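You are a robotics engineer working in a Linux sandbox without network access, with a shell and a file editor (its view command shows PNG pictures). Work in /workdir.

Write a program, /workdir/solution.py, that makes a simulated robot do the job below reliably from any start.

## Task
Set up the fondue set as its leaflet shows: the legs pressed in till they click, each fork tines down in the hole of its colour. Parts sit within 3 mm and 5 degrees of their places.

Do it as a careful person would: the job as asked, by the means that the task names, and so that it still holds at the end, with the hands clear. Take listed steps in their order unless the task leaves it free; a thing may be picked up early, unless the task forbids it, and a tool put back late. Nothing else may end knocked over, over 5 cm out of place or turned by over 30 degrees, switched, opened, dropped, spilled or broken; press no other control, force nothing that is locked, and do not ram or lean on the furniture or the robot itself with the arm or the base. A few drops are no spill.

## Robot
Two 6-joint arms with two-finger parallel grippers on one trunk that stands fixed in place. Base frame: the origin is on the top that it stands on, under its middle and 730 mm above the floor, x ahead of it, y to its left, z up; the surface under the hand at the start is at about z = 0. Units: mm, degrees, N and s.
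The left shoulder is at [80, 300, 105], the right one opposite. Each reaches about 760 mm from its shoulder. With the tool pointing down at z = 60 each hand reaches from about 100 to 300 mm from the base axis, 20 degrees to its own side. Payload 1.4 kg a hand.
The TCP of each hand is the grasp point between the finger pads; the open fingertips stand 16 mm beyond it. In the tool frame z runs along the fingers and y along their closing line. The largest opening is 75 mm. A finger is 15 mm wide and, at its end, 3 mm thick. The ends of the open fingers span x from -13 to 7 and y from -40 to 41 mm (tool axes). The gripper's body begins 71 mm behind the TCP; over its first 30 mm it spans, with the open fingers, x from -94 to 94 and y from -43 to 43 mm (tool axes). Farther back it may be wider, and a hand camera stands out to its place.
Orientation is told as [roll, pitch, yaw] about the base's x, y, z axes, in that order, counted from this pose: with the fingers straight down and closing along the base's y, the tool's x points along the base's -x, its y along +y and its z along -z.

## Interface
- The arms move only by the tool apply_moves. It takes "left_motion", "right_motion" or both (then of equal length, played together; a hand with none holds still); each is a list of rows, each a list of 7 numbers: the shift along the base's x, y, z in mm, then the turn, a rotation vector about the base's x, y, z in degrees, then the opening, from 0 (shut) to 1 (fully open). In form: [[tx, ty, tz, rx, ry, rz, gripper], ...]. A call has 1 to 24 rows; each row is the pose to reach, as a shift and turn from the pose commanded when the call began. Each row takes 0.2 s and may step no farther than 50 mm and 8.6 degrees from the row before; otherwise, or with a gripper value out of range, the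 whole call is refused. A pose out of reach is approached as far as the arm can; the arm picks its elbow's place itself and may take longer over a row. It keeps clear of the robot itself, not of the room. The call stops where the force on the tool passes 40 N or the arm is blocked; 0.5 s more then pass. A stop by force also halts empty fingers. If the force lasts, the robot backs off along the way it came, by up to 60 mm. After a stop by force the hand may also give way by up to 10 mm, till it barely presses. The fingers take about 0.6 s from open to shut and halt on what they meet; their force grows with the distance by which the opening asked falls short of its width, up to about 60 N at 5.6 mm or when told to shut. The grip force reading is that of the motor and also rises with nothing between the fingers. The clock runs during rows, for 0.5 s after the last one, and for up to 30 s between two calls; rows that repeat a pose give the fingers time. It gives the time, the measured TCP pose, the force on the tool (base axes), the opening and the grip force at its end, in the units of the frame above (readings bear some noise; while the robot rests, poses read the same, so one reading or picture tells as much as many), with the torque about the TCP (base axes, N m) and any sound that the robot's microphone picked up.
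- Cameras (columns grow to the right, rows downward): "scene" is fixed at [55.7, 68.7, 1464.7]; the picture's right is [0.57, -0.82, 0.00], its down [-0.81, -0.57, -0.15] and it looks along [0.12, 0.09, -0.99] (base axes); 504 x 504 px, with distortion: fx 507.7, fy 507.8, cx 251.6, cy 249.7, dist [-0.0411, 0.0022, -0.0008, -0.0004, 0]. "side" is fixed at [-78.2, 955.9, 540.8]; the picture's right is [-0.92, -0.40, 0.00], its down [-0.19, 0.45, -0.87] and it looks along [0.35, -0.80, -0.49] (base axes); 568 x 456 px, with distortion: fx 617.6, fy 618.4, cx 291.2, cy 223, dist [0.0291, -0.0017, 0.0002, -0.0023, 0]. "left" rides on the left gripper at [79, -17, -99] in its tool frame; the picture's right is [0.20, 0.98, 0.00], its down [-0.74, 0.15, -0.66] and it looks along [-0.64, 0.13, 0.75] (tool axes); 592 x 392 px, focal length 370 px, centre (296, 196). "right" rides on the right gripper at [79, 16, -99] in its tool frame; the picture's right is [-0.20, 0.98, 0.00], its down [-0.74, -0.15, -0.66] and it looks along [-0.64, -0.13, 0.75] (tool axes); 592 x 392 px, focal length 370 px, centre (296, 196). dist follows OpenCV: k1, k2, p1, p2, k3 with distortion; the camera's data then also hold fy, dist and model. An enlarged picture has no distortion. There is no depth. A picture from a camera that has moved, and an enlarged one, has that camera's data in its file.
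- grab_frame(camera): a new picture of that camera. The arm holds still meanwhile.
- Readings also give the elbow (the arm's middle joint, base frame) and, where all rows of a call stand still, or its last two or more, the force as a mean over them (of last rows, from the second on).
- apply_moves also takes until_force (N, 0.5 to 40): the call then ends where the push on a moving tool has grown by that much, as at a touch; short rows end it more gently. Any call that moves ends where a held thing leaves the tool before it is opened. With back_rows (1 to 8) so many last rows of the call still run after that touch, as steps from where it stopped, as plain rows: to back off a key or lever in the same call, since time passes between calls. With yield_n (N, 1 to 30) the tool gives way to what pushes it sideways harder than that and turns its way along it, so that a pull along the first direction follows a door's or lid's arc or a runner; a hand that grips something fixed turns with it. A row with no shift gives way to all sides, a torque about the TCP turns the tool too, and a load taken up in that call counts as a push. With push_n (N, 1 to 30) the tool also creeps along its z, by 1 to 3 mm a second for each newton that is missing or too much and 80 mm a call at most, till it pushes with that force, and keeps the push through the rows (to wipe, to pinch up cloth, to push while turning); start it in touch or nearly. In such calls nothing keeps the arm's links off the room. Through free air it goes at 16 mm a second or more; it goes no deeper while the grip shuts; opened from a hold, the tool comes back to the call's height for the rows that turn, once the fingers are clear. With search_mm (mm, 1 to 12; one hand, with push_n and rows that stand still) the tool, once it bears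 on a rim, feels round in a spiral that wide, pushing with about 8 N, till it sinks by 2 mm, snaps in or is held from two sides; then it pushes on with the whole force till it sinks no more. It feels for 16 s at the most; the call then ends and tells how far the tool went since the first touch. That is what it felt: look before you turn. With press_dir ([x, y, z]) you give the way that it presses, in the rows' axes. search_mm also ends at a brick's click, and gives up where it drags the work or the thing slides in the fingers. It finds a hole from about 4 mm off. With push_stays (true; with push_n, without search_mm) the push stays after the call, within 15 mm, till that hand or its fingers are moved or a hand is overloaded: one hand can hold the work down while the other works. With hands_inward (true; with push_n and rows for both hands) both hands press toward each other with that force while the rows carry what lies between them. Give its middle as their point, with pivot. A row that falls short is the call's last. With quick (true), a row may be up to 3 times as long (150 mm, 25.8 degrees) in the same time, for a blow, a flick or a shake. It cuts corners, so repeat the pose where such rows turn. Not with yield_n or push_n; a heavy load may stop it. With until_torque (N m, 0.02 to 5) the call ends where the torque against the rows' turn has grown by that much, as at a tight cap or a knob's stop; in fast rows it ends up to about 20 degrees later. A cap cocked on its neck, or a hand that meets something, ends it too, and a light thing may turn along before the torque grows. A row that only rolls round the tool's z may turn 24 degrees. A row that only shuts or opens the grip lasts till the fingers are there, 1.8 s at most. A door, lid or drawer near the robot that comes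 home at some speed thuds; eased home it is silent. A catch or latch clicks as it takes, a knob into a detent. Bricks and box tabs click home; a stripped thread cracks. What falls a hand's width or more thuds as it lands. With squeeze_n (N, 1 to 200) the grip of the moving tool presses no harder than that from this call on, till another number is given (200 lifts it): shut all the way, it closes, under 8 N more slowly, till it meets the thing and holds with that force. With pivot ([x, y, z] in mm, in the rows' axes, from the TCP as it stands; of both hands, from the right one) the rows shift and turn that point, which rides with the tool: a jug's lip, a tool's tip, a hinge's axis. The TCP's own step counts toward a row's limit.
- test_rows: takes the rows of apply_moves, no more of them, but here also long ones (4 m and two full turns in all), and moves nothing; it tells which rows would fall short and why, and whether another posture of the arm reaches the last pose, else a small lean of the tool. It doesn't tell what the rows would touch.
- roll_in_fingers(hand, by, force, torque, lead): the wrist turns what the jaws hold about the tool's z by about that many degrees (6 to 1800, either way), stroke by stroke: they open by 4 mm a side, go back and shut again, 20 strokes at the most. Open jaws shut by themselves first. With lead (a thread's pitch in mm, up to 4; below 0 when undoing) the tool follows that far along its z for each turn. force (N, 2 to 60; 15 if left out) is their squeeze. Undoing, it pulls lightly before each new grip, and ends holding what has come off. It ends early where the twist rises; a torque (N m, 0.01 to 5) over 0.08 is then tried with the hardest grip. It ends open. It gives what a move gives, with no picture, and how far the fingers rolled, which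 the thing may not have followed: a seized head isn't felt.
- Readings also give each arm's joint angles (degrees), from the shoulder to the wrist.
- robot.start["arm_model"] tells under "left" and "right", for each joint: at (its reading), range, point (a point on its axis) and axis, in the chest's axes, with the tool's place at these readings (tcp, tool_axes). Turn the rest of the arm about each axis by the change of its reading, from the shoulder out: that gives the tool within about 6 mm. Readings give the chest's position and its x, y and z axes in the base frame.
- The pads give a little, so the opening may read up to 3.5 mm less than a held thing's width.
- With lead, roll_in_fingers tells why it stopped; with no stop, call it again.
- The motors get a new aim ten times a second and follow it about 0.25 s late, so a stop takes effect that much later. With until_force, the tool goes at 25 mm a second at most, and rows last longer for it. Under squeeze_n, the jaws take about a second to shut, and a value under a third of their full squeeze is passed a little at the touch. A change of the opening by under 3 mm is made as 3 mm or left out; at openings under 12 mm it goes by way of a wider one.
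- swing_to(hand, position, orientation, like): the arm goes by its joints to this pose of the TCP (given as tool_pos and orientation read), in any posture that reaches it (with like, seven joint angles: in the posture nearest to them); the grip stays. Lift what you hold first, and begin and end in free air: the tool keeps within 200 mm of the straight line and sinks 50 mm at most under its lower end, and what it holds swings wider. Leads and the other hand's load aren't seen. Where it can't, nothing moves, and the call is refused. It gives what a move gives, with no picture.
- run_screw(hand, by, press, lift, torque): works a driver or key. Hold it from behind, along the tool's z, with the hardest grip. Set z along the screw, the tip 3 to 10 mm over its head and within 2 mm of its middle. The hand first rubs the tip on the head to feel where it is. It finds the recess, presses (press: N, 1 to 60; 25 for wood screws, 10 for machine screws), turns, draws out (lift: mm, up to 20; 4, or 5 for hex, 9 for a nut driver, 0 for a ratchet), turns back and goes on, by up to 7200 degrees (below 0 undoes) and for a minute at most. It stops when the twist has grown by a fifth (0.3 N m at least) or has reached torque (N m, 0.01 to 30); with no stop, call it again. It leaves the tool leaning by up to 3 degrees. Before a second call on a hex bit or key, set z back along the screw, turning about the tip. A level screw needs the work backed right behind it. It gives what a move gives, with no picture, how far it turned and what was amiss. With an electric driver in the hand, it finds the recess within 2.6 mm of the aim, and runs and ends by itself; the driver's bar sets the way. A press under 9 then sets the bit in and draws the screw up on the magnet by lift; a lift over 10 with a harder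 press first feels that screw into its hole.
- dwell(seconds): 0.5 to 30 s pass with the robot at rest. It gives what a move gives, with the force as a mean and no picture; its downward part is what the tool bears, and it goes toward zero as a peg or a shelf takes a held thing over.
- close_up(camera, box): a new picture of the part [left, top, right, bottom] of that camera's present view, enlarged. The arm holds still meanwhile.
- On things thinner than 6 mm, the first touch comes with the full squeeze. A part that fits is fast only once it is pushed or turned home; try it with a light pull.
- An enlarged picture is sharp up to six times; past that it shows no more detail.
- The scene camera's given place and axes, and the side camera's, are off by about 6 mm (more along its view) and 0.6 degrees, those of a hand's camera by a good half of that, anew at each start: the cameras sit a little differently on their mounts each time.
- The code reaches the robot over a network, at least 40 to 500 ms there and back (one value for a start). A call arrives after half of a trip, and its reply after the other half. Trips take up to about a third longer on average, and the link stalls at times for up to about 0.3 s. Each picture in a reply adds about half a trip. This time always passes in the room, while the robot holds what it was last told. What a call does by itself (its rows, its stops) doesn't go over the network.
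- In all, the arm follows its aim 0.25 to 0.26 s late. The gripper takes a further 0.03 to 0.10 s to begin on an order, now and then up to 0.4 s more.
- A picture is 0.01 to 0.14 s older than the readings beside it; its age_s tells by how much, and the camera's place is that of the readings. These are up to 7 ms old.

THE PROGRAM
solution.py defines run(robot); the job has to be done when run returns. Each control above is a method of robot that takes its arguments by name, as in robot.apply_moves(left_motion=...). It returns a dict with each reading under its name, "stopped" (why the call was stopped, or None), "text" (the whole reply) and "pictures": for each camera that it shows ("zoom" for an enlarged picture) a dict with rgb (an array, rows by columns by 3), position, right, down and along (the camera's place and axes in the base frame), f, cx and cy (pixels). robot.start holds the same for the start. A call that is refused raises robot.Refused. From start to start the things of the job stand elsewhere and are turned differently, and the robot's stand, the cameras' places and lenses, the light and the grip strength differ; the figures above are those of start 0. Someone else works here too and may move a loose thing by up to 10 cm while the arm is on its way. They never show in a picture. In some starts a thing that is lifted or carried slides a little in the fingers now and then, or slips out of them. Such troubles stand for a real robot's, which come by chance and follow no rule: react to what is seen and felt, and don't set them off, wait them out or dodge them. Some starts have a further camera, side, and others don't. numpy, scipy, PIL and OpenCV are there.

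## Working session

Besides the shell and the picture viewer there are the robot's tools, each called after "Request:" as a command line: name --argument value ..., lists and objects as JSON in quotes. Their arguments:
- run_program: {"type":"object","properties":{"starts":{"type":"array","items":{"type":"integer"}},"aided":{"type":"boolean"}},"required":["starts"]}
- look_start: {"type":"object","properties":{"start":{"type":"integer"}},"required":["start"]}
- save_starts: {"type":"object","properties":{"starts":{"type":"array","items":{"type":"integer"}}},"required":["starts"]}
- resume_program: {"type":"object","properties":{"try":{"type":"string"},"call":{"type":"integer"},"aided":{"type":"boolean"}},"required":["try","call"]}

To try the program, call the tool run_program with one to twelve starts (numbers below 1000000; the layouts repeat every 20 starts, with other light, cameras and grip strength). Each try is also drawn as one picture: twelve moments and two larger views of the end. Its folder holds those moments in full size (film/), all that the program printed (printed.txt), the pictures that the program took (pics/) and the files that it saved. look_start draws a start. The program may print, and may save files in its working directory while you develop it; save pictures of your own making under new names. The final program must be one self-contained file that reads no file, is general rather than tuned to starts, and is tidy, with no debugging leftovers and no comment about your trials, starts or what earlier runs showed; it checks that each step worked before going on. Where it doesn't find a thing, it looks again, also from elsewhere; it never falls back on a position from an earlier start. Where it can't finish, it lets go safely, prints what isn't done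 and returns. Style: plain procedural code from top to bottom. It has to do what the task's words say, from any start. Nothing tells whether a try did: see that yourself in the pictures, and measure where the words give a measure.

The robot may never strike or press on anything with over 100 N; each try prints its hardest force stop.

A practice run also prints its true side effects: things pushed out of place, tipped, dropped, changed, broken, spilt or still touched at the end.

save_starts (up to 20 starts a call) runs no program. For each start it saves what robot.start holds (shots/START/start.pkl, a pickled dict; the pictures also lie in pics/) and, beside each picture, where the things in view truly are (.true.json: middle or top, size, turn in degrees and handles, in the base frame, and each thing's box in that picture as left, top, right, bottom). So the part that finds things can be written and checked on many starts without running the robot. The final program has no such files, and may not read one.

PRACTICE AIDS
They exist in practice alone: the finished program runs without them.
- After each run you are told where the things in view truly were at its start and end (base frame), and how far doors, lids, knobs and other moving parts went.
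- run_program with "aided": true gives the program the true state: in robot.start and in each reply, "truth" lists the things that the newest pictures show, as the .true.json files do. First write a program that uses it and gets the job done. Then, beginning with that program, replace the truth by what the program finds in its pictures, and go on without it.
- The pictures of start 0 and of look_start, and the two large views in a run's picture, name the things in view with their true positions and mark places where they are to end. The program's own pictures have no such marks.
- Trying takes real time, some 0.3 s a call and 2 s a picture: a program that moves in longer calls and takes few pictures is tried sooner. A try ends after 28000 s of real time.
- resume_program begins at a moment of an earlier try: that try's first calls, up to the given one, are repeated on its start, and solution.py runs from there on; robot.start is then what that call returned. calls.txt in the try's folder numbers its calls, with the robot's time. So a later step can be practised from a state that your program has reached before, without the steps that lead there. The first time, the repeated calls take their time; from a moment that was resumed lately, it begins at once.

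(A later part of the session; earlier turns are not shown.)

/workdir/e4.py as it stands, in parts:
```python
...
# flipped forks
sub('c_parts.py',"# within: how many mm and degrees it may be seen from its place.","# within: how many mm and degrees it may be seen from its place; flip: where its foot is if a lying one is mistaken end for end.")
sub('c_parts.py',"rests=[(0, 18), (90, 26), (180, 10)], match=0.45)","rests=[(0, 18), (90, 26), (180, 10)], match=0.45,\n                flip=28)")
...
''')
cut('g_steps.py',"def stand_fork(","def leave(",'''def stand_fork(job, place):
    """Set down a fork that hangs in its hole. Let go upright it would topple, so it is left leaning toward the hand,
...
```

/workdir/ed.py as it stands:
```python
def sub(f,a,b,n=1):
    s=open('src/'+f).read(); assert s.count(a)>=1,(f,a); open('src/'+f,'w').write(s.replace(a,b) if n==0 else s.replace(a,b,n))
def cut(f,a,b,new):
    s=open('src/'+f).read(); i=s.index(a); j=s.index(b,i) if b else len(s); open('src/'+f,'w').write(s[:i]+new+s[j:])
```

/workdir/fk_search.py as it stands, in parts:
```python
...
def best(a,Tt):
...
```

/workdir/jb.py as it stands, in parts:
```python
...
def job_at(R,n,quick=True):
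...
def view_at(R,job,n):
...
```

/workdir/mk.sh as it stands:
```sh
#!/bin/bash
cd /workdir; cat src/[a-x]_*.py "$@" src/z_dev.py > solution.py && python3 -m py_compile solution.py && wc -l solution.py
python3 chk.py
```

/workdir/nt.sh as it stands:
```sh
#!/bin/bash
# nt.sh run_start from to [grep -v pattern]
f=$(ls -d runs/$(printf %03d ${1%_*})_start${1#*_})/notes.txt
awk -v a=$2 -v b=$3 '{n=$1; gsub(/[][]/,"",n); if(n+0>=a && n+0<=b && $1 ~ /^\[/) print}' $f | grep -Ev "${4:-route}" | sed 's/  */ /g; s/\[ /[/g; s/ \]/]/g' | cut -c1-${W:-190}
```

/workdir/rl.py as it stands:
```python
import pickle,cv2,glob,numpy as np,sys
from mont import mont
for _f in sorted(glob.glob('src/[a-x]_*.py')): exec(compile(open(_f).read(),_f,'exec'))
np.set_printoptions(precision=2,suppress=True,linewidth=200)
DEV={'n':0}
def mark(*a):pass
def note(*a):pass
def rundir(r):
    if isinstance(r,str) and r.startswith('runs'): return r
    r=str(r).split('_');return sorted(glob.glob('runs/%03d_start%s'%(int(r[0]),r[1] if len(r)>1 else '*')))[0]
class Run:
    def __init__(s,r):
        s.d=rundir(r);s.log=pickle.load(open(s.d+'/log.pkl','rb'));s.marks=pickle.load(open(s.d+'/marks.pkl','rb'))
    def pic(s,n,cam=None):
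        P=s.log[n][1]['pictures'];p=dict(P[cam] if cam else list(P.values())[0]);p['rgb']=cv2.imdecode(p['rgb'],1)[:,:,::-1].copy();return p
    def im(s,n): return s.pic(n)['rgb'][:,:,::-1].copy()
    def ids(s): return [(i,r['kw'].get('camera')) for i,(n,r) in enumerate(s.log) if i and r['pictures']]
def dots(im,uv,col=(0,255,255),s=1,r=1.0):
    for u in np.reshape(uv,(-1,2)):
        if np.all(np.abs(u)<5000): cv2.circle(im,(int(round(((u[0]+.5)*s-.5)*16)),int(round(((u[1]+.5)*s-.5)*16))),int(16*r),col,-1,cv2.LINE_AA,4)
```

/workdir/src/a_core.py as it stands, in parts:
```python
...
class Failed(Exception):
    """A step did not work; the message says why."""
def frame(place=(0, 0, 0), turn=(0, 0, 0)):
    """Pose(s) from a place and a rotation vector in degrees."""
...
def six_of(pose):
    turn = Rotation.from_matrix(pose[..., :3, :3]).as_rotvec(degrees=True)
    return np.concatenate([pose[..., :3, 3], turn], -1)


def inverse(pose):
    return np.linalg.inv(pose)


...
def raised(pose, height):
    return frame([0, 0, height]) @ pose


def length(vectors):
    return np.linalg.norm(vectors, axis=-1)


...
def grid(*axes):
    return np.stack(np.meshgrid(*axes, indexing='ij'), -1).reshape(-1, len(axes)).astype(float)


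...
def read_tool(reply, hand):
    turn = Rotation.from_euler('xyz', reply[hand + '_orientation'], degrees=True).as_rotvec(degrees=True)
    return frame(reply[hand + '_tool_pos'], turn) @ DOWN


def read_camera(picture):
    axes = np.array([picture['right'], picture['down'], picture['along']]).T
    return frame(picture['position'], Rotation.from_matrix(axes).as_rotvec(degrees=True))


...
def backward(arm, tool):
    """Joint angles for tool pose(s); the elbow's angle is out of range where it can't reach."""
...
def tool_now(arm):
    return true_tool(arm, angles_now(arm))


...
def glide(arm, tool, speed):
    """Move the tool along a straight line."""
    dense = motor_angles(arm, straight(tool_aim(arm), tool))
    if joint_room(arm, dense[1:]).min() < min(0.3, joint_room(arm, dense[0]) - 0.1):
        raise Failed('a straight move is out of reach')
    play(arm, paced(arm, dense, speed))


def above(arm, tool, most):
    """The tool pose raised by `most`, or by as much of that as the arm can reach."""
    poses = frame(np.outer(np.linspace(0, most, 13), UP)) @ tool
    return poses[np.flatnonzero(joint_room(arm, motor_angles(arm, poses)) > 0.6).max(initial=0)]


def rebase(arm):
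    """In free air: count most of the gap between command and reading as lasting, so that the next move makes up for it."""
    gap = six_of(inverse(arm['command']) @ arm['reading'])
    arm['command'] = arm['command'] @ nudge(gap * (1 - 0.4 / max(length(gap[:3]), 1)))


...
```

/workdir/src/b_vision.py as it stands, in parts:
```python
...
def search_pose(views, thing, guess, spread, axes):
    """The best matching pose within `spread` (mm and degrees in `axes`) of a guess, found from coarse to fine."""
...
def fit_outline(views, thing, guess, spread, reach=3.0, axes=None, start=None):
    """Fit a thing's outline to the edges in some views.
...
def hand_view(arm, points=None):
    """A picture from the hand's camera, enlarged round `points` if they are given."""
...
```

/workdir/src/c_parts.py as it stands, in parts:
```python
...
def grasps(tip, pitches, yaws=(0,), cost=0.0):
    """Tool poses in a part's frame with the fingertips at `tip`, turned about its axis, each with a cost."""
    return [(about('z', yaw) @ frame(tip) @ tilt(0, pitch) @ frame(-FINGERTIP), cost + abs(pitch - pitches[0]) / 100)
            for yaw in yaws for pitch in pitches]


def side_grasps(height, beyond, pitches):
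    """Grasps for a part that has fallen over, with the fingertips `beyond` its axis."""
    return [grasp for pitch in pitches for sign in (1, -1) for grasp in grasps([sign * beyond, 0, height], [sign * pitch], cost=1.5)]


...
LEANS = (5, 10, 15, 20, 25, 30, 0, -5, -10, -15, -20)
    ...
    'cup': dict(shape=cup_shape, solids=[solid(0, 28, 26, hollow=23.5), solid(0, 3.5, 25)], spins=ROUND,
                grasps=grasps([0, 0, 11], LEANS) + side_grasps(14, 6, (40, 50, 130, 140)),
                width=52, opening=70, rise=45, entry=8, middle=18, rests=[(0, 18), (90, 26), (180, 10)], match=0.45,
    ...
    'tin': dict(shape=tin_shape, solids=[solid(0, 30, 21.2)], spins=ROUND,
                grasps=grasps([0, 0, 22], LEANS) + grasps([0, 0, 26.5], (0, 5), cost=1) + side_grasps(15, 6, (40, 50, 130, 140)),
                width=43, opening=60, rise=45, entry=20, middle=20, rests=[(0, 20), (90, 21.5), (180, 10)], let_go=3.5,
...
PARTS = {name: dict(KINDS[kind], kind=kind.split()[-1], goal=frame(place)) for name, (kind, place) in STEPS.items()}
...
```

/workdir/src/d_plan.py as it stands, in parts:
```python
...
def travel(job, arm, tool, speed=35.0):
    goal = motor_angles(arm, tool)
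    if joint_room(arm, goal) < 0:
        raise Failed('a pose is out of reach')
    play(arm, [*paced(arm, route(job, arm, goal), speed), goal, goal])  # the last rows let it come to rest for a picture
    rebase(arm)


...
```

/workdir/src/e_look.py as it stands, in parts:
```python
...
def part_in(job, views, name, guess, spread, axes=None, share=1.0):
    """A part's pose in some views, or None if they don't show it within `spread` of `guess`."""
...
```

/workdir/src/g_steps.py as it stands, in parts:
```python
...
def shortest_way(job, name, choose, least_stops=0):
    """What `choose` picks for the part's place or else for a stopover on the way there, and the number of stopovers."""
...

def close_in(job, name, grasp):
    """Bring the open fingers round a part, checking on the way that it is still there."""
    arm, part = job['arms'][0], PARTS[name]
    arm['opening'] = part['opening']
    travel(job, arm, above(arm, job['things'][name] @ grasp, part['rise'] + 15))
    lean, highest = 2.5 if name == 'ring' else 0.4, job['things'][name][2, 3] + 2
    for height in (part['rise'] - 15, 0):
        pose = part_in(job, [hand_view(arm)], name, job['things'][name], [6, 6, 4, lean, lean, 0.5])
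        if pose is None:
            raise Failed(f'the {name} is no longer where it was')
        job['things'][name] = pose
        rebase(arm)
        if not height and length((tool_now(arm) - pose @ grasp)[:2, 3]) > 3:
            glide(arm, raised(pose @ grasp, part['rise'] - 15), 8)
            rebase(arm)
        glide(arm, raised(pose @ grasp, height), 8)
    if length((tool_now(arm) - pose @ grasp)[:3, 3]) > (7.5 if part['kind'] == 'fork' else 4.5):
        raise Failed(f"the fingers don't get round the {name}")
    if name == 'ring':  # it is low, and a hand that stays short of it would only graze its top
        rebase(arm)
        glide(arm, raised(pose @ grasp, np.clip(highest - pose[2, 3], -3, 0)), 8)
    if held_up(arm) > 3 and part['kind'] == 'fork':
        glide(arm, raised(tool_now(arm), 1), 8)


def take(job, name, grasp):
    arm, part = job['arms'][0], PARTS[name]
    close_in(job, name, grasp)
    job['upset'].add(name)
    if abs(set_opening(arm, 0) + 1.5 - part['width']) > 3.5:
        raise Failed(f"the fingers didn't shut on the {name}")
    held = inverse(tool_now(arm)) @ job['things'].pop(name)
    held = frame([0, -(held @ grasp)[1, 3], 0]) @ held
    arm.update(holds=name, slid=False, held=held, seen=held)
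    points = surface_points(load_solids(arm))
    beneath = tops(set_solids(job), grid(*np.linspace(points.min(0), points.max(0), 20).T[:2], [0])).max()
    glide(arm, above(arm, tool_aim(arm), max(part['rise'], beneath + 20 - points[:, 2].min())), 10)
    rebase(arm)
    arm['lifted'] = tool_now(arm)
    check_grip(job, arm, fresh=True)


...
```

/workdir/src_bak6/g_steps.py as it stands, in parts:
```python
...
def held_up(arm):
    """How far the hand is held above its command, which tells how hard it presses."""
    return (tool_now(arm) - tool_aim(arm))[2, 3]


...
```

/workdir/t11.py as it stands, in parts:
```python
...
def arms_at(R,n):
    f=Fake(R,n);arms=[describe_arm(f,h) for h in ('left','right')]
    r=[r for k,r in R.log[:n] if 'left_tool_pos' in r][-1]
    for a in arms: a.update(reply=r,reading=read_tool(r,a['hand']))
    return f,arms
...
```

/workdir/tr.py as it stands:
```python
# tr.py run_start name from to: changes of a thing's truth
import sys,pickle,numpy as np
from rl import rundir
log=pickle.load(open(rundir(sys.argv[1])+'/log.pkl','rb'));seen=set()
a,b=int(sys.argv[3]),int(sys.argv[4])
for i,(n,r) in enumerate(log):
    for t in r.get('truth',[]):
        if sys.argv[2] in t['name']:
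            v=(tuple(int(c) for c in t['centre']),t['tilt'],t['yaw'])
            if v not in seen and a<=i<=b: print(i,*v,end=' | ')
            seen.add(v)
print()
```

Request:
run_program --starts '[114,117,104,121,122,123]' --aided true

```text
start 114: the program ran to its end; ended at 2184 s after 1056 calls; force stops 0; side effects: none; picture: runs/026_start114/film.png
truly, at the start (base frame, mm): burner cup middle [270.0, 285.0, 24.0], turned -90.0 degrees; fuel tin middle [298.0, 201.0, 25.0], turned -153.0 degrees; burner lid middle [192.0, 117.0, 22.0], turned -98.0 degrees; pot ring middle [475.0, -55.0, 16.0], turned -90.0 degrees; fondue pot middle [378.0, 439.0, 41.0], turned -165.0 degrees; fondue fork middle [311.0, -69.0, 27.0], turned -90.0 degrees; fondue fork middle [311.0, 15.0, 27.0], turned -90.0 degrees; fondue fork middle [311.0, -111.0, 27.0], turned -90.0 degrees; fondue fork middle [311.0, -27.0, 27.0], turned -90.0 degrees; stand leg middle [235.0, 480.0, 60.0], turned -90.0 degrees; stand leg middle [235.0, 430.0, 60.0], turned -90.0 degrees; stand leg middle [235.0, 380.0, 60.0], turned -90.0 degrees; teal t-shirt middle [388.0, -261.0, 32.0], its own corners (two of the hem, then the upper outer ends) [[309.0, -265.0, 1.0], [381.0, -257.0, 1.0], [437.0, -359.0, 1.0], [333.0, -184.0, 1.0]], the middle of its top edge [472.0, -283.0, 5.0], 20% lying open; lid middle [665.0, -230.0, 167.0], turned -90.0 degrees; lid middle [665.0, -380.0, 167.0], turned -90.0 degrees; red napkin middle [365.0, 698.0, 17.0], its own corners [[344.0, 802.0, 1.0], [272.0, 685.0, 5.0], [356.0, 554.0, 26.0], [467.0, 754.0, 1.0]], 35% lying open
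truly, at the end (base frame, mm): burner cup middle [430.0, 214.0, 42.0], turned -95.0 degrees; fuel tin middle [432.0, 215.0, 47.0], turned -144.0 degrees; burner lid middle [431.0, 215.0, 64.0], turned -49.0 degrees; pot ring middle [430.0, 216.0, 116.0], turned -44.0 degrees; fondue pot middle [430.0, 216.0, 146.0], turned 91.0 degrees; fondue fork middle [487.0, 99.0, 121.0], turned 89.0 degrees; fondue fork middle [450.0, 99.0, 121.0], turned 89.0 degrees; fondue fork middle [415.0, 99.0, 121.0], turned 90.0 degrees; fondue fork middle [378.0, 98.0, 121.0], turned 87.0 degrees; stand leg middle [401.0, 165.0, 76.0], turned -158.0 degrees; stand leg middle [401.0, 265.0, 76.0], turned -127.0 degrees; stand leg middle [488.0, 215.0, 76.0], turned -126.0 degrees; teal t-shirt middle [388.0, -261.0, 32.0], its own corners (two of the hem, then the upper outer ends) [[309.0, -265.0, 1.0], [381.0, -257.0, 1.0], [437.0, -359.0, 1.0], [333.0, -184.0, 1.0]], the middle of its top edge [472.0, -283.0, 5.0], 20% lying open; grey work board middle [370.0, 190.0, 16.0], turned -90.0 degrees; fondue base middle [434.0, 190.0, 45.0], turned -90.0 degrees; lid middle [665.0, -230.0, 167.0], turned -90.0 degrees
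{'ring': 23, 'pot': 9, 'green fork': 6}
ok cup 68 156.2; ok tin 97 198.0; ok lid 128 244.2; ok leg 1 154 283.2; ok leg 2 179 320.8; ok leg 3 203 358.5; ring: the ring is no longer where it was
ring: the ring is no longer where it was
ring: the ring is no longer where it was
ring: the ring slipped out of the fingers
ok ring 491 1121.1; pot: the pot slipped out of the fingers
ok pot 562 1253.4; ok red fork 633 1362.7; ok yellow fork 717 1502.9; green fork: the green fork slipped out of the fingers
ok green fork 970 2030.9; ok blue fork 1055 2170.3; The fondue set is set up.

start 117: the program ran to its end; ended at 2232 s after 658 calls; force stops 0; side effects: none; picture: runs/026_start117/film.png
truly, at the start (base frame, mm): burner cup middle [271.0, 248.0, 24.0], turned 93.0 degrees; fuel tin middle [190.0, 148.0, 20.0], turned -95.0 degrees; burner lid middle [153.0, 61.0, 15.0], turned 152.0 degrees; pot ring middle [475.0, -5.0, 16.0], turned -90.0 degrees; fondue pot middle [410.0, 503.0, 41.0], turned -2.0 degrees; fondue fork middle [311.0, -19.0, 27.0], turned -90.0 degrees; fondue fork middle [311.0, 65.0, 27.0], turned -90.0 degrees; fondue fork middle [311.0, -61.0, 27.0], turned -90.0 degrees; fondue fork middle [311.0, 23.0, 27.0], turned -90.0 degrees; stand leg middle [235.0, 530.0, 60.0], turned -90.0 degrees; stand leg middle [235.0, 480.0, 60.0], turned -90.0 degrees; stand leg middle [235.0, 430.0, 60.0], turned -90.0 degrees; teal t-shirt middle [388.0, -211.0, 32.0], its own corners (two of the hem, then the upper outer ends) [[309.0, -215.0, 1.0], [381.0, -207.0, 1.0], [437.0, -309.0, 1.0], [333.0, -134.0, 1.0]], the middle of its top edge [472.0, -233.0, 5.0], 20% lying open; fondue base middle [434.0, 240.0, 45.0], turned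 -90.0 degrees; grey work board middle [370.0, 240.0, 16.0], turned -90.0 degrees; fondue set leaflet middle [645.0, 240.0, 133.0], turned -90.0 degrees
truly, at the end (base frame, mm): burner cup middle [430.0, 265.0, 42.0], turned 111.0 degrees; fuel tin middle [325.0, 185.0, 25.0], turned 120.0 degrees; burner lid middle [153.0, 61.0, 15.0], turned 152.0 degrees; pot ring middle [475.0, -5.0, 16.0], turned -90.0 degrees; fondue pot middle [410.0, 503.0, 41.0], turned -2.0 degrees; fondue fork middle [311.0, -19.0, 27.0], turned -90.0 degrees; fondue fork middle [311.0, 65.0, 27.0], turned -90.0 degrees; fondue fork middle [311.0, -61.0, 27.0], turned -90.0 degrees; fondue fork middle [311.0, 23.0, 27.0], turned -90.0 degrees; stand leg middle [235.0, 530.0, 60.0], turned -90.0 degrees; stand leg middle [235.0, 480.0, 60.0], turned -90.0 degrees; stand leg middle [235.0, 430.0, 60.0], turned -90.0 degrees; grey work board middle [370.0, 240.0, 16.0], turned -90.0 degrees; teal t-shirt middle [388.0, -211.0, 32.0], its own corners (two of the hem, then the upper outer ends) [[309.0, -215.0, 1.0], [381.0, -207.0, 1.0], [437.0, -309.0, 1.0], [333.0, -134.0, 1.0]], the middle of its top edge [472.0, -233.0, 5.0], 20% lying open; fondue base middle [434.0, 240.0, 45.0], turned -90.0 degrees; fondue set leaflet middle [645.0, 240.0, 133.0], turned -90.0 degrees
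{'ring': 21, 'red fork': 21, 'tin': 20}
ok cup 76 178.8; tin: the tin slipped out of the fingers
tin: there is no way to bring the tin to its place
tin: there is no way to bring the tin to its place
tin: there is no way to bring the tin to its place
tin: there is no way to bring the tin to its place
tin: there is no way to bring the tin to its place
tin: there is no way to bring the tin to its place
tin: there is no way to bring the tin to its place
tin: there is no way to bring the tin to its place
tin: there is no way to bring the tin to its place
tin: there is no way to bring the tin to its place
tin: there is no way to bring the tin to its place
tin: there is no way to bring the tin to its place
tin: there is no way to bring the tin to its place
tin: there is no way to bring the tin to its place
tin: there is no way to bring the tin to its place
Stopped: the tin couldn't be set in its place. Not done: tin, lid, leg 1, leg 2, leg 3, ring, pot, red fork, yellow fork, green fork, blue fork.

start 104: the program ran to its end; ended at 1628 s after 866 calls; force stops 0; side effects: none; picture: runs/026_start104/film.png
truly, at the start (base frame, mm): burner cup middle [213.0, 187.0, 24.0], turned 11.0 degrees; fuel tin middle [92.0, 120.0, 15.0], turned -127.0 degrees; burner lid middle [244.0, 304.0, 25.0], turned 79.0 degrees; pot ring middle [425.0, 45.0, 16.0], turned -90.0 degrees; fondue pot middle [306.0, 531.0, 41.0], turned 58.0 degrees; fondue fork middle [261.0, 31.0, 27.0], turned -90.0 degrees; fondue fork middle [261.0, 115.0, 27.0], turned -90.0 degrees; fondue fork middle [261.0, -11.0, 27.0], turned -90.0 degrees; fondue fork middle [261.0, 73.0, 27.0], turned -90.0 degrees; stand leg middle [185.0, 580.0, 60.0], turned -90.0 degrees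; stand leg middle [185.0, 530.0, 60.0], turned -90.0 degrees; stand leg middle [185.0, 480.0, 60.0], turned -90.0 degrees; fondue base middle [384.0, 290.0, 45.0], turned -90.0 degrees; grey work board middle [320.0, 290.0, 16.0], turned -90.0 degrees; teal t-shirt middle [338.0, -161.0, 32.0], its own corners (two of the hem, then the upper outer ends) [[259.0, -165.0, 1.0], [331.0, -157.0, 1.0], [387.0, -259.0, 1.0], [283.0, -84.0, 1.0]], the middle of its top edge [422.0, -183.0, 5.0], 20% lying open; fondue set leaflet middle [595.0, 290.0, 133.0], turned -90.0 degrees
truly, at the end (base frame, mm): burner cup middle [380.0, 315.0, 42.0], turned 44.0 degrees; fuel tin middle [380.0, 315.0, 47.0], turned -55.0 degrees; burner lid middle [380.0, 314.0, 64.0], turned 75.0 degrees; pot ring middle [380.0, 314.0, 116.0], turned -46.0 degrees; fondue pot middle [380.0, 316.0, 146.0], turned 90.0 degrees; fondue fork middle [439.0, 199.0, 121.0], turned 0.0 degrees; fondue fork middle [401.0, 198.0, 121.0], turned 90.0 degrees; fondue fork middle [365.0, 199.0, 121.0], turned 84.0 degrees; fondue fork middle [329.0, 198.0, 121.0], turned 90.0 degrees; stand leg middle [438.0, 315.0, 76.0], turned -155.0 degrees; stand leg middle [351.0, 365.0, 76.0], turned -141.0 degrees; stand leg middle [351.0, 265.0, 76.0], turned -146.0 degrees; grey work board middle [320.0, 290.0, 16.0], turned -90.0 degrees; fondue base middle [384.0, 290.0, 45.0], turned -90.0 degrees; teal t-shirt middle [338.0, -161.0, 32.0], its own corners (two of the hem, then the upper outer ends) [[259.0, -165.0, 1.0], [331.0, -157.0, 1.0], [387.0, -259.0, 1.0], [283.0, -84.0, 1.0]], the middle of its top edge [422.0, -183.0, 5.0], 20% lying open; fondue set leaflet middle [595.0, 290.0, 133.0], turned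 -90.0 degrees
{'ring': 13, 'red fork': 15, 'tin': 4}
ok cup 81 210.0; tin: the tin slipped out of the fingers
ok tin 150 370.3; ok lid 180 414.8; ok leg 1 207 458.1; ok leg 2 235 498.8; ok leg 3 264 542.7; ring: the ring slipped out of the fingers
ok ring 325 648.8; ok pot 426 839.9; red fork: the red fork slipped out of the fingers
red fork: the red fork is no longer where it was
red fork: the red fork is no longer where it was
ok red fork 608 1164.4; ok yellow fork 696 1320.7; ok green fork 782 1471.4; ok blue fork 865 1614.5; The fondue set is set up.

start 121: the program ran to its end; ended at 1284 s after 510 calls; force stops 0; side effects: none; picture: runs/026_start121/film.png
truly, at the start (base frame, mm): burner cup middle [293.0, -94.0, 24.0], turned 178.0 degrees; fuel tin middle [148.0, -270.0, 15.0], turned -175.0 degrees; burner lid middle [157.0, -349.0, 15.0], turned -95.0 degrees; pot ring middle [475.0, -405.0, 16.0], turned -90.0 degrees; fondue pot middle [400.0, 86.0, 41.0], turned 17.0 degrees; fondue fork middle [311.0, -419.0, 27.0], turned -90.0 degrees; fondue fork middle [311.0, -335.0, 27.0], turned -90.0 degrees; fondue fork middle [311.0, -461.0, 27.0], turned -90.0 degrees; fondue fork middle [311.0, -377.0, 27.0], turned -90.0 degrees; stand leg middle [235.0, 130.0, 60.0], turned -90.0 degrees; stand leg middle [235.0, 80.0, 60.0], turned -90.0 degrees; stand leg middle [235.0, 30.0, 60.0], turned -90.0 degrees; red napkin middle [365.0, 348.0, 17.0], its own corners [[344.0, 452.0, 1.0], [272.0, 335.0, 5.0], [356.0, 204.0, 26.0], [467.0, 404.0, 1.0]], 35% lying open; fondue base middle [434.0, -160.0, 45.0], turned -90.0 degrees; grey work board middle [370.0, -160.0, 16.0], turned -90.0 degrees; fondue set leaflet middle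 [649.0, -201.0, 133.0], turned -90.0 degrees
truly, at the end (base frame, mm): burner cup middle [429.0, -134.0, 42.0], turned 154.0 degrees; fuel tin middle [430.0, -133.0, 47.0], turned -171.0 degrees; burner lid middle [430.0, -133.0, 64.0], turned 70.0 degrees; pot ring middle [486.0, -285.0, 56.0], turned -52.0 degrees; fondue pot middle [400.0, 86.0, 41.0], turned 18.0 degrees; fondue fork middle [311.0, -419.0, 27.0], turned -90.0 degrees; fondue fork middle [311.0, -335.0, 27.0], turned -90.0 degrees; fondue fork middle [311.0, -461.0, 27.0], turned -90.0 degrees; fondue fork middle [311.0, -377.0, 27.0], turned -90.0 degrees; stand leg middle [401.0, -85.0, 76.0], turned -139.0 degrees; stand leg middle [401.0, -185.0, 76.0], turned -132.0 degrees; stand leg middle [488.0, -135.0, 76.0], turned -128.0 degrees; red napkin middle [365.0, 348.0, 17.0], its own corners [[344.0, 452.0, 1.0], [272.0, 335.0, 5.0], [356.0, 204.0, 26.0], [467.0, 404.0, 1.0]], 35% lying open; grey work board middle [370.0, -160.0, 16.0], turned -90.0 degrees; fondue base middle [434.0, -160.0, 45.0], turned -90.0 degrees; teal t-shirt middle [388.0, -611.0, 32.0], its own corners (two of the hem, then the upper outer ends) [[309.0, -615.0, 1.0], [381.0, -607.0, 1.0], [437.0, -709.0, 1.0], [333.0, -534.0, 1.0]], the middle of its top edge [472.0, -633.0, 5.0], 20% lying open
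{'ring': 14, 'red fork': 24, 'tin': 23}
ok cup 72 172.0; tin: the tin slipped out of the fingers
ok tin 114 252.5; ok lid 142 304.7; ok leg 1 168 344.5; ok leg 2 195 386.1; ok leg 3 221 426.6; ring: the ring slipped out of the fingers
ring: the arm was stopped on its way
Stopped: the ring couldn't be set in its place. Not done: ring, pot, red fork, yellow fork, green fork, blue fork.

start 122: the program ran to its end; ended at 2141 s after 931 calls; force stops 0; side effects: none; picture: runs/026_start122/film.png
truly, at the start (base frame, mm): burner cup middle [249.0, 325.0, 24.0], turned 17.0 degrees; fuel tin middle [115.0, 147.0, 15.0], turned -111.0 degrees; burner lid middle [240.0, 149.0, 25.0], turned -105.0 degrees; pot ring middle [425.0, -5.0, 16.0], turned -90.0 degrees; fondue pot middle [327.0, 472.0, 41.0], turned 20.0 degrees; fondue fork middle [261.0, -19.0, 27.0], turned -90.0 degrees; fondue fork middle [261.0, 65.0, 27.0], turned -90.0 degrees; fondue fork middle [261.0, -61.0, 27.0], turned -90.0 degrees; fondue fork middle [261.0, 23.0, 27.0], turned -90.0 degrees; stand leg middle [185.0, 530.0, 60.0], turned -90.0 degrees; stand leg middle [185.0, 480.0, 60.0], turned -90.0 degrees; stand leg middle [185.0, 430.0, 60.0], turned -90.0 degrees; fondue base middle [384.0, 240.0, 45.0], turned -90.0 degrees; teal t-shirt middle [338.0, -211.0, 32.0], its own corners (two of the hem, then the upper outer ends) [[259.0, -215.0, 1.0], [331.0, -207.0, 1.0], [387.0, -309.0, 1.0], [283.0, -134.0, 1.0]], the middle of its top edge [422.0, -233.0, 5.0], 20% lying open; grey work board middle [320.0, 240.0, 16.0], turned -90.0 degrees; fondue set leaflet middle [595.0, 240.0, 133.0], turned -90.0 degrees
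truly, at the end (base frame, mm): burner cup middle [380.0, 264.0, 42.0], turned 8.0 degrees; burner lid middle [381.0, 266.0, 64.0], turned -65.0 degrees; pot ring middle [379.0, 266.0, 116.0], turned -57.0 degrees; fondue pot middle [380.0, 266.0, 146.0], turned -89.0 degrees; fondue fork middle [437.0, 149.0, 121.0], turned 86.0 degrees; fondue fork middle [400.0, 148.0, 121.0], turned 87.0 degrees; fondue fork middle [365.0, 149.0, 121.0], turned 91.0 degrees; fondue fork middle [328.0, 148.0, 121.0], turned 87.0 degrees; stand leg middle [351.0, 215.0, 76.0], turned -168.0 degrees; stand leg middle [438.0, 265.0, 76.0], turned -155.0 degrees; stand leg middle [351.0, 315.0, 76.0], turned -129.0 degrees; teal t-shirt middle [338.0, -211.0, 32.0], its own corners (two of the hem, then the upper outer ends) [[259.0, -215.0, 1.0], [331.0, -207.0, 1.0], [387.0, -309.0, 1.0], [283.0, -134.0, 1.0]], the middle of its top edge [422.0, -233.0, 5.0], 20% lying open; grey work board middle [320.0, 240.0, 16.0], turned -90.0 degrees; fondue base middle [384.0, 240.0, 45.0], turned -90.0 degrees; fondue set leaflet middle [595.0, 240.0, 133.0], turned -90.0 degrees; lid middle [615.0, -330.0, 167.0], turned -90.0 degrees
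{'ring': 10, 'yellow fork': 13, 'cup': 5}
cup: the cup slipped out of the fingers
ok cup 103 297.3; ok tin 132 353.5; ok lid 160 406.0; ok leg 1 186 457.0; ok leg 2 209 500.1; ok leg 3 233 546.8; ring: the ring slipped out of the fingers
ring: the arm was stopped on its way
ok ring 299 680.8; ok pot 338 769.1; ok red fork 421 930.1; yellow fork: the yellow fork slipped out of the fingers
yellow fork: there is no way to bring the yellow fork to its place
yellow fork: there is no way to bring the yellow fork to its place
yellow fork: there is no way to bring the yellow fork to its place
yellow fork: the yellow fork slipped out of the fingers
ok yellow fork 740 1732.7; ok green fork 825 1908.6; ok blue fork 930 2124.2; The fondue set is set up.

start 123: the program ran to its end; ended at 1552 s after 881 calls; force stops 0; side effects: none; picture: runs/026_start123/film.png
truly, at the start (base frame, mm): burner cup middle [257.0, 403.0, 24.0], turned -167.0 degrees; fuel tin middle [215.0, 329.0, 25.0], turned -170.0 degrees; burner lid middle [168.0, 215.0, 25.0], turned 83.0 degrees; pot ring middle [425.0, 45.0, 16.0], turned -90.0 degrees; fondue pot middle [384.0, 548.0, 41.0], turned -127.0 degrees; fondue fork middle [261.0, 31.0, 27.0], turned -90.0 degrees; fondue fork middle [261.0, 115.0, 27.0], turned -90.0 degrees; fondue fork middle [261.0, -11.0, 27.0], turned -90.0 degrees; fondue fork middle [261.0, 73.0, 27.0], turned -90.0 degrees; stand leg middle [185.0, 580.0, 60.0], turned -90.0 degrees; stand leg middle [185.0, 530.0, 60.0], turned -90.0 degrees; stand leg middle [185.0, 480.0, 60.0], turned -90.0 degrees; fondue base middle [384.0, 290.0, 45.0], turned -90.0 degrees; grey work board middle [320.0, 290.0, 16.0], turned -90.0 degrees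; teal t-shirt middle [338.0, -161.0, 32.0], its own corners (two of the hem, then the upper outer ends) [[259.0, -165.0, 1.0], [331.0, -157.0, 1.0], [387.0, -259.0, 1.0], [283.0, -84.0, 1.0]], the middle of its top edge [422.0, -183.0, 5.0], 20% lying open; fondue set leaflet middle [595.0, 290.0, 133.0], turned -90.0 degrees
truly, at the end (base frame, mm): burner cup middle [380.0, 314.0, 42.0], turned 171.0 degrees; fuel tin middle [380.0, 313.0, 47.0], turned -176.0 degrees; burner lid middle [380.0, 315.0, 64.0], turned 110.0 degrees; pot ring middle [377.0, 315.0, 114.0], turned -51.0 degrees; fondue pot middle [380.0, 316.0, 144.0], turned -90.0 degrees; fondue fork middle [437.0, 199.0, 121.0], turned 89.0 degrees; fondue fork middle [401.0, 197.0, 121.0], turned 90.0 degrees; fondue fork middle [364.0, 198.0, 121.0], turned 87.0 degrees; fondue fork middle [328.0, 198.0, 121.0], turned 89.0 degrees; stand leg middle [351.0, 265.0, 76.0], turned -156.0 degrees; stand leg middle [351.0, 365.0, 76.0], turned -135.0 degrees; stand leg middle [438.0, 315.0, 76.0], turned -135.0 degrees; grey work board middle [320.0, 290.0, 16.0], turned -90.0 degrees; fondue base middle [384.0, 290.0, 45.0], turned -90.0 degrees; teal t-shirt middle [338.0, -161.0, 32.0], its own corners (two of the hem, then the upper outer ends) [[259.0, -165.0, 1.0], [331.0, -157.0, 1.0], [387.0, -259.0, 1.0], [283.0, -84.0, 1.0]], the middle of its top edge [422.0, -183.0, 5.0], 20% lying open; fondue set leaflet middle [595.0, 290.0, 133.0], turned -90.0 degrees
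{'pot': 19, 'green fork': 24, 'tin': 8}
ok cup 68 161.7; tin: the tin slipped out of the fingers
ok tin 128 266.2; ok lid 159 312.1; ok leg 1 184 349.7; ok leg 2 207 385.1; ok leg 3 232 422.9; ok ring 260 466.6; pot: the pot slipped out of the fingers
ok pot 438 793.2; ok red fork 487 874.1; ok yellow fork 605 1074.2; green fork: the green fork slipped out of the fingers
green fork: a straight move is out of reach
ok green fork 801 1402.8; ok blue fork 880 1538.4; The fondue set is set up.
```

```bash
cd /workdir && W=150 ./nt.sh 26_114 204 262 'viewp|route|evid|leads|\] base' | grep -v "play left [12][0-9] " | head -30; python3 tr.py 26_114 ring 200 500; python3 tr.py 26_123 ring 230 900;python3 tr.py 26_123 pot 260 440; python3 tr.py 26_117 tin 76 700; python3 tr.py 26_121 ring 220 700
```

```text
[207] part ring 2 0.56 0.61 [0.79 0.36 2.23 0.18 0.19 0.] [484.79 -57.03 12.23]
[207] in place? ring [51.53 -269.94 -97.77] [0.2 0.17 -0.]
[207] grasp ring [33, 17] 0.98 0.98
[209] part ring 1 0.66 0.91 [1.82 -2.37 -2.59 0.57 0.07 0.] [486.64 -59.32 9.65]
[210] play left 6 376.10 at [503.42 -14.02 59.38] lag [0.99 -0.23 0.] F [-1.4, 0.9, -2.5] w 29.60 0.10 
[211] part ring 1 0.15 0.20 [6.35 -5.93 4.33 0.31 1.42 0.] [492.69 -65.19 13.98]
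[211] FAILED ring the ring is no longer where it was
[212] play left 4 378.10 at [501.02 -12.27 76.55] lag [-2.31 1.54 -4.37] F [4.1, -2.2, -0.3] w 29.60 0.00 
[213] play left 8 380.50 at [407.22 -61.92 90.75] lag [1.79 -1.99 4.45] F [-5.4, 7.9, -1.7] w 29.60 0.20 
[216] part ring 2 0.41 0.44 [-0.07 0.47 2.58 -0.9 -0.6 -0.] [486.7 -59.04 12.23]
[216] part ring 2 0.40 0.44 [0.03 -0.01 1.51 -1.71 -1. -0.] [486.88 -59.68 11.16]
[217] play left 3 388.00 at [476.45 -12.9 121.91] lag [-0.43 0.49 -1.32] F [7.8, -6.5, 2.1] w 29.60 0.00 
[220] play right 19 401.60 at [26.15 -534.62 212.35] lag [0.58 0.66 0.21] F [0.1, -2.5, 2.5] w 75.00 0.00 
[232] play right 19 414.80 at [276.56 -308.26 212.11] lag [0.78 0.12 -0.69] F [3.1, 0.3, 2.9] w 75.00 0.00 
[238] part ring 2 0.55 0.53 [-0.96 0.56 0.68 -0.11 1.18 0.] [484.93 -57.06 10.68]
[238] in place? ring [51.91 -269.9 -99.32] [-0.19 1.17 0.]
[238] grasp ring [32, 3] 0.99 0.97
[240] part ring 1 0.54 0.63 [-5.71 3.43 -5.33 0.15 2.23 0.] [479. -53.57 5.36]
[241] play left 5 436.20 at [443.39 -84.08 53.44] lag [0.86 0.29 -2.48] F [-8.2, 7.7, -2.7] w 29.60 0.00 
[242] part ring 1 0.28 0.22 [3.79 -5.65 4.4 -1.4 -1.2 0.] [483.04 -59.51 9.76]
[242] FAILED ring the ring is no longer where it was
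[243] play left 4 438.10 at [440.59 -81.94 65.46] lag [-3.37 2.36 -6.61] F [6.3, -6.3, -0.6] w 29.60 0.10 
[248] play left 3 452.90 at [431.77 -51.95 107.43] lag [1.45 -1.32 -1.06] F [-1.4, 1.6, -1.1] w 29.60 0.00 
[249] part ring 2 0.58 0.45 [4.73 -3.04 7.92 2.8 -1.48 -0.] [484.03 -56.03 13.3]
[249] in place? ring [50.91 -269.62 -96.72] [2.89 0.96 -0.02]
[249] grasp ring [32, 3] 0.99 0.97
[251] part ring 1 0.57 0.70 [-4.12 1.9 -5.24 -0.15 1.45 -0.] [479.76 -54.78 8.04]
[252] play left 6 460.70 at [446.95 -86.51 57.98] lag [3.92 -1.08 -0.55] F [-8.9, 8.8, -2.5] w 29.60 0.40 
[253] part ring 1 0.08 0.08 [-4.95 6.04 -3.92 0.05 0.98 -0.] [474.61 -48.72 4.13]
[253] FAILED ring the ring is no longer where it was
252 (474, -55, 16) 0 -90.0 | 455 (483, -59, 16) 0 -80.0 | 456 (488, -59, 64) 2 -79.0 | 457 (486, -59, 62) 2 -79.0 | 458 (429, 214, 150) 0 -46.0 | 460 (431, 217, 116) 0 -45.0 | 474 (431, 216, 116) 0 -44.0 | 475 (432, 216, 162) 0 -44.0 | 476 (432, 217, 162) 0 -44.0 | 477 (429, 217, 152) 0 -44.0 | 479 (429, 216, 138) 0 -44.0 | 481 (430, 216, 133) 0 -44.0 | 483 (430, 216, 123) 0 -44.0 | 484 (430, 216, 116) 0 -44.0 | 
243 (429, 44, 16) 0 -85.0 | 244 (429, 45, 58) 0 -85.0 | 246 (380, 316, 155) 0 -52.0 | 247 (380, 316, 154) 0 -52.0 | 248 (378, 314, 138) 0 -52.0 | 250 (380, 315, 136) 0 -52.0 | 252 (380, 314, 124) 0 -52.0 | 253 (379, 314, 116) 0 -52.0 | 274 (377, 315, 116) 0 -50.0 | 307 (377, 315, 116) 1 -50.0 | 337 (377, 315, 115) 2 -51.0 | 339 (377, 315, 115) 3 -51.0 | 383 (377, 315, 115) 4 -51.0 | 400 (377, 315, 115) 4 -50.0 | 575 (377, 315, 115) 5 -51.0 | 668 (377, 315, 114) 5 -51.0 | 858 (377, 315, 114) 6 -51.0 | 
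271 (384, 546, 42) 1 -122.0 | 272 (388, 553, 86) 3 -122.0 | 274 (377, 315, 116) 0 -50.0 | 274 (385, 337, 153) 0 -89.0 | 288 (384, 338, 153) 1 -90.0 | 289 (380, 342, 196) 5 -88.0 | 291 (375, 316, 180) 3 -88.0 | 293 (378, 315, 167) 2 -89.0 | 298 (378, 315, 166) 2 -88.0 | 302 (380, 314, 160) 1 -90.0 | 303 (380, 315, 161) 1 -90.0 | 306 (379, 315, 152) 1 -90.0 | 307 (377, 315, 116) 1 -50.0 | 307 (378, 315, 147) 1 -90.0 | 309 (379, 315, 146) 1 -90.0 | 320 (378, 316, 146) 1 -90.0 | 321 (374, 319, 190) 5 -88.0 | 323 (373, 314, 181) 3 -89.0 | 325 (375, 314, 167) 3 -89.0 | 326 (374, 314, 167) 3 -89.0 | 327 (375, 314, 168) 3 -89.0 | 328 (375, 315, 168) 3 -89.0 | 334 (379, 314, 160) 1 -90.0 | 336 (379, 315, 151) 1 -90.0 | 337 (377, 315, 115) 2 -51.0 | 337 (379, 315, 148) 1 -90.0 | 339 (377, 315, 115) 3 -51.0 | 339 (379, 315, 145) 3 -90.0 | 350 (381, 316, 146) 3 -86.0 | 351 (378, 323, 190) 5 -85.0 | 353 (374, 316, 182) 4 -85.0 | 355 (378, 315, 166) 1 -85.0 | 357 (378, 316, 165) 1 -85.0 | 361 (378, 316, 165) 2 -85.0 | 364 (379, 315, 161) 0 -90.0 | 365 (379, 315, 161) 1 -89.0 | 366 (380, 315, 162) 0 -89.0 | 368 (380, 315, 152) 1 -89.0 | 369 (380, 315, 148) 1 -89.0 | 371 (379, 316, 145) 3 -89.0 | 383 (377, 315, 115) 4 -51.0 | 383 (381, 315, 145) 4 -84.0 | 384 (379, 321, 191) 6 -83.0 | 386 (375, 316, 181) 5 -85.0 | 388 (374, 313, 167) 2 -85.0 | 393 (374, 313, 166) 2 -85.0 | 394 (374, 314, 166) 2 -85.0 | 399 (380, 315, 150) 1 -90.0 | 400 (377, 315, 115) 4 -50.0 | 400 (380, 315, 147) 1 -90.0 | 402 (380, 315, 145) 4 -90.0 | 414 (381, 315, 145) 5 -86.0 | 415 (380, 320, 190) 6 -84.0 | 417 (374, 315, 181) 3 -85.0 | 419 (375, 312, 167) 2 -85.0 | 420 (375, 313, 167) 2 -85.0 | 428 (381, 315, 162) 1 -90.0 | 430 (381, 316, 152) 1 -90.0 | 431 (380, 315, 148) 1 -90.0 | 433 (380, 316, 145) 4 -90.0 | 
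86 (191, 148, 21) 18 -96.0 | 87 (191, 148, 64) 18 -96.0 | 89 (325, 185, 25) 180 120.0 | 
232 (479, -406, 16) 0 -86.0 | 233 (479, -406, 58) 0 -86.0 | 235 (486, -285, 56) 54 -52.0 | 
```

```bash
cd /workdir && python3 - <<'E'
from ed import *
cut('g_steps.py', "def close_in(", "def take(", '''def close_in(job, name, grasp):
    """Bring the open fingers round a part, checking on the way that it is still there."""
    arm, part = job['arms'][0], PARTS[name]
    arm['opening'], first = part['opening'], job['things'][name]
    heights, spread = [part['rise'] + 15, part['rise'] - 15, 0], [6, 6, 4, 0.4, 0.4, 0.5]
    if name == 'ring':  # it is low and lies far out, where the arm gives most
        heights, spread = [*heights[:2], 14, 0], [13, 13, 10, 2.5, 2.5, 0.5]
    travel(job, arm, above(arm, first @ grasp, heights[0]))
    for high, low in zip(heights, heights[1:]):
        pose = part_in(job, [hand_view(arm)], name, job['things'][name], spread)
        if pose is None:
            raise Failed(f'the {name} is no longer where it was')
        job['things'][name] = pose
        rebase(arm)
        if not low and length((tool_now(arm) - pose @ grasp)[:2, 3]) > 3:
            glide(arm, raised(pose @ grasp, high), 8)
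            rebase(arm)
        glide(arm, raised(pose @ grasp, low), 8)
    if name == 'ring' and length((tool_now(arm) - pose @ grasp)[:3, 3]) < 6:
        rebase(arm)
        glide(arm, raised(pose @ grasp, np.clip((first - pose)[2, 3] + 2, -3, 0)), 8)
    if length((tool_now(arm) - pose @ grasp)[:3, 3]) > (7.5 if part['kind'] in ('fork', 'ring') else 4.5):
        raise Failed(f"the fingers don't get round the {name}")
    if held_up(arm) > 3 and part['kind'] == 'fork':
        glide(arm, raised(tool_now(arm), 1), 8)


''')
sub('c_parts.py', "side_grasps(14, 6, (40, 50, 130, 140))", "side_grasps(14, 6, (40, 50, 130, 140, 165))")
sub('c_parts.py', "grasps=grasps([0, 0, 22], LEANS) + grasps([0, 0, 26.5], (0, 5), cost=1) + side_grasps(15, 6, (40, 50, 130, 140)),", "grasps=(grasps([0, 0, 22], LEANS) + grasps([0, 0, 26.5], (0, 5), cost=1)\n                        + side_grasps(15, 6, (40, 50, 130, 140, 165))),")
E
./mk.sh; cat > t33.py <<'E'
from jb import *
def note(*a): print(*a)
rl.note=note
R=Run('26_114');job=job_at(R,207)
for n,g in ((209,(484.8,-57,12.2)),(211,(486.6,-59.3,9.65)),(240,(484.9,-57,10.7)),(242,(479,-53.6,5.4)),(251,(484,-56,13.3)),(253,(479.8,-54.8,8))):
    v=view_at(R,job,n);print(n,v['angles'].round(),end=' ')
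    part_in(job,[v],'ring',frame(g),[13,13,10,2.5,2.5,.5])
R=Run('26_117');job=job_at(R,140);p=job['things']['tin'];print(six_of(p))
print(shortest_way(job,'tin',choose_grasp)[1])
E
python3 t33.py 2>&1 | grep -v leads | cut -c1-170 | tail -14; W=130 ./nt.sh 26_121 236 300 'viewp|route|evid|play|\] base' | head -12
```

```text
1772 solution.py
unused: []
209 [35. 63. 17. 79. 93.  6.] part ring 1 0.6744007905551287 0.9130434782608695 [ 2.99 -2.82 -3.33  0.17  0.39  0.  ] [487.71 -59.79   8.87]
211 [35. 57. 37. 65. 93.  6.] part ring 1 0.36107010451582544 0.3482142857142857 [11.51 -8.69 12.66 -0.32 -0.69  0.  ] [498.25 -68.05  22.31]
240 [44. 64. 18. 76. 89. -3.] part ring 1 0.6906210745872763 0.9325842696629213 [-2.35  1.06 -8.36  0.94  1.3   0.  ] [482.28 -55.74   2.34]
242 [44. 58. 35. 67. 88. -2.] part ring 1 0.39733074754588893 0.2711864406779661 [ 12.23 -12.17   3.11   1.14   1.54  -0.  ] [490.9  -65.53   8.52]
251 [44. 65. 14. 78. 89. -2.] part ring 1 0.6777762262411787 0.9080459770114943 [-1.61 -0.56 -7.44  0.52  0.83  0.  ] [482.22 -56.46   5.86]
253 [44. 56. 38. 64. 89. -2.] part ring 1 0.1354002892763621 0.15384615384615385 [ 11.59 -12.21  10.73   1.41   0.22  -0.  ] [491.35 -66.71  18.73]
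[323.21 203.17  40.52  -1.1  179.25   2.81]
grasp tin [0, 0] -1.0 0.2065727308220162
grasp tin [0, 0] -1.0 0.9914849681250636
grasp tin [3, 18] 0.973052312356717 0.16826869768465813
2
[236] FAILED ring the ring slipped out of the fingers
[240] FAILED ring the arm was stopped on its way
[254] leads ring 0.50 0.54[469. -285. 58.]53 0.40[463. -284. 65.]58 0.36[467. -281. 64.]48
[260] part ring 2 0.63 0.78 [0.37 1.16 1.23 -0.09 -0.59 -1.23] [466.09 -274.86 51.88]
[260] part ring 2 0.54 0.77 [0.39 1.15 1.22 0.13 -1.16 -0.82] [466.12 -274.86 51.87]
[273] leads ring 0.50 0.57[380. 90. 84.]8 0.47[379. 77. 80.]7 0.44[371. 83. 86.]3
[280] part ring 2 0.40 0.32 [0.25 2.79 -6.09 -2.29 1.45 0.] [380.2 93.52 66.28]
[280] part ring 2 0.33 0.29 [-3.81 5.76 -15.28 8.28 -10.1 -0.] [378.49 98.65 57.8]
[294] leads ring 0.50 0.13[485. -315. 22.]0 0.10[453. -179. 39.]0 0.10[449. -85. 39.]0
[298] leads ring 0.56 0.30[354. 57. 40.]8 0.28[363. 70. 40.]9 0.28[352. 47. 76.]44
```

```bash
cd /workdir && cat > t34.py <<'E'
from jb import *
for r in ('26_114','26_123','26_122'):
    R=Run(r);f,arms=arms_at(R,5);A={a['hand']:a for a in arms};D=[]
    for n,c in R.ids():
        if c in A and R.log[n-1][0]=='apply_moves':
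            p=R.log[n][1]['pictures'];p=list(p.values())[0];prev=R.log[n-1][1]
            t=read_camera(p)@inverse(A[c]['camera']);t0=read_tool(prev,c);d=six_of(inverse(t0)@t);D.append(length(d[:3]))
            if r=='26_114' and n in (209,211,240,242,251,253): print(n,(t-t0)[:3,3],prev[c+'_joint angles'],backward(A[c],t),p.get('age_s'),list(R.log[n][1].keys())[:0])
    print(r,np.percentile(D,[50,75,90,97,100]))
E
python3 t34.py; python3 show.py 26_114 3 0.7 209 211 253
```

```text
209 [0.64 0.16 0.09] [35.3, 61.2, 0.0, 20.3, 76.9, 93.3, 5.7] [35.29 62.83 16.87 78.66 93.32  5.77] 0.129 []
211 [-0.12  0.27 -1.1 ] [35.3, 56.5, 0.0, 37.3, 64.5, 93.2, 6.2] [35.33 56.81 36.8  64.9  93.32  6.21] 0.13 []
240 [ 0.79 -0.32  0.18] [44.4, 62.1, 0.0, 21.2, 74.5, 89.2, -2.6] [44.38 63.65 18.07 76.14 89.31 -2.61] 0.104 []
242 [ 0.56 -0.15  0.64] [44.1, 57.8, 0.0, 35.7, 66.2, 88.1, -2.2] [44.07 58.21 34.74 66.72 88.17 -2.11] 0.123 []
251 [0.36 0.03 0.38] [44.3, 63.5, 0.0, 17.5, 76.1, 88.9, -2.2] [44.34 65.29 13.76 78.14 88.96 -2.12] 0.112 []
253 [-0.53  0.93 -1.34] [44.2, 55.9, 0.0, 38.8, 63.0, 88.8, -2.4] [44.23 56.37 38.   63.8  88.87 -2.31] 0.114 []
26_114 [0.91 1.21 1.33 1.46 1.71]
26_123 [0.57 1.65 1.76 1.93 2.29]
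26_122 [0.6  0.68 0.86 1.12 1.42]
[209, 211, 253]
```

View /workdir/v/a.png

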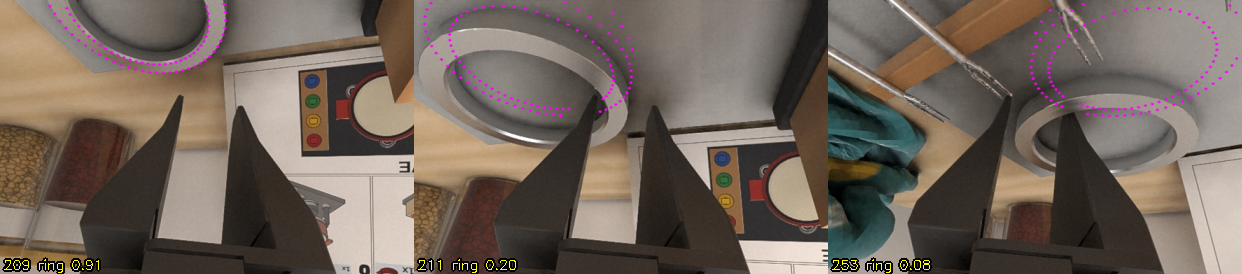

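```bash
cd /workdir && cat > t33.py <<'E'
from jb import *
R=Run('26_114');job=job_at(R,207);true=frame((484,-57,10))
for n in (209,211,240,242,251,253):
    v=view_at(R,job,n);best=[]
    for g in grid([0,20],[0,-20],[0,15]):
        p,m=search_pose([v],PARTS['ring'],frame(g)@true,[15,15,12,6,6,0],frame(g)@true);best.append((m,p))
    m,p=max(best,key=lambda b:b[0]);p,q,_=fit_outline([v],PARTS['ring'],p,[5,5,5,3,3,0],1.5)
    real=true@inverse(p)@v['tool']
    print(n,round(q,2),'tool believed',v['tool'][:3,3],'real-believed',(real-v['tool'])[:3,3],six_of(true@inverse(p))[3:])
for n in (208,210,241,252):
    r=R.log[n][1];print(n,r['clock'],R.log[n+1][1].get('clock'),np.array(r['kw']['left_motion'])[:,:3].round(1).tolist()[-6:],r['left_joint angles'])
print(R.log[211][1]['text'][:300])
E
python3 t33.py 2>&1 | grep -v leads | cut -c1-260
```

```text
209 0.59 tool believed [500.64 -11.2   92.67] real-believed [ 22.38   0.94 -17.42] [-5.33  6.64  0.1 ]
211 0.81 tool believed [503.31 -13.76  58.22] real-believed [-15.64  10.84 -22.47] [ 2.38  3.38 -0.01]
240 0.93 tool believed [448.48 -87.58  81.24] real-believed [-0.12  0.09  7.35] [-0.98 -1.34 -0.01]
242 0.79 tool believed [443.95 -84.22  54.07] real-believed [ -7.49   5.85 -10.72] [ 1.41  1.16 -0.  ]
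251 0.91 tool believed [448.74 -89.22  85.98] real-believed [0.58 0.22 3.93] [-0.55 -0.86  0.  ]
253 0.56 tool believed [446.42 -85.6   56.53] real-believed [-15.42  16.29 -25.92] [4.64 2.22 0.01]
208 373.9 None [[1.6, -17.9, 2.0], [1.4, -21.6, 2.4], [1.4, -25.5, 2.8], [1.4, -27.5, 3.0], [1.4, -27.5, 3.0], [1.4, -27.5, 3.0]] [35.3, 61.2, 0.0, 20.3, 76.9, 93.3, 5.7]
210 376.1 None [[0.2, -0.2, -3.1], [0.5, -0.7, -9.8], [0.9, -1.3, -16.5], [1.2, -1.8, -23.2], [1.6, -2.3, -29.9], [1.8, -2.6, -33.2]] [35.3, 56.5, 0.0, 37.3, 64.5, 93.2, 6.2]
241 436.2 None [[-0.7, 0.4, -2.9], [-2.2, 1.2, -9.1], [-3.6, 2.0, -15.4], [-5.1, 2.9, -21.6], [-5.9, 3.3, -24.8]] [44.1, 57.8, 0.0, 35.7, 66.2, 88.1, -2.2]
252 460.7 None [[-0.3, 0.2, -1.0], [-1.4, 1.0, -5.8], [-2.7, 1.9, -12.0], [-4.0, 2.8, -18.1], [-5.3, 3.6, -24.3], [-6.0, 4.1, -27.4]] [44.2, 55.9, 0.0, 38.8, 63.0, 88.8, -2.4]
taken
```

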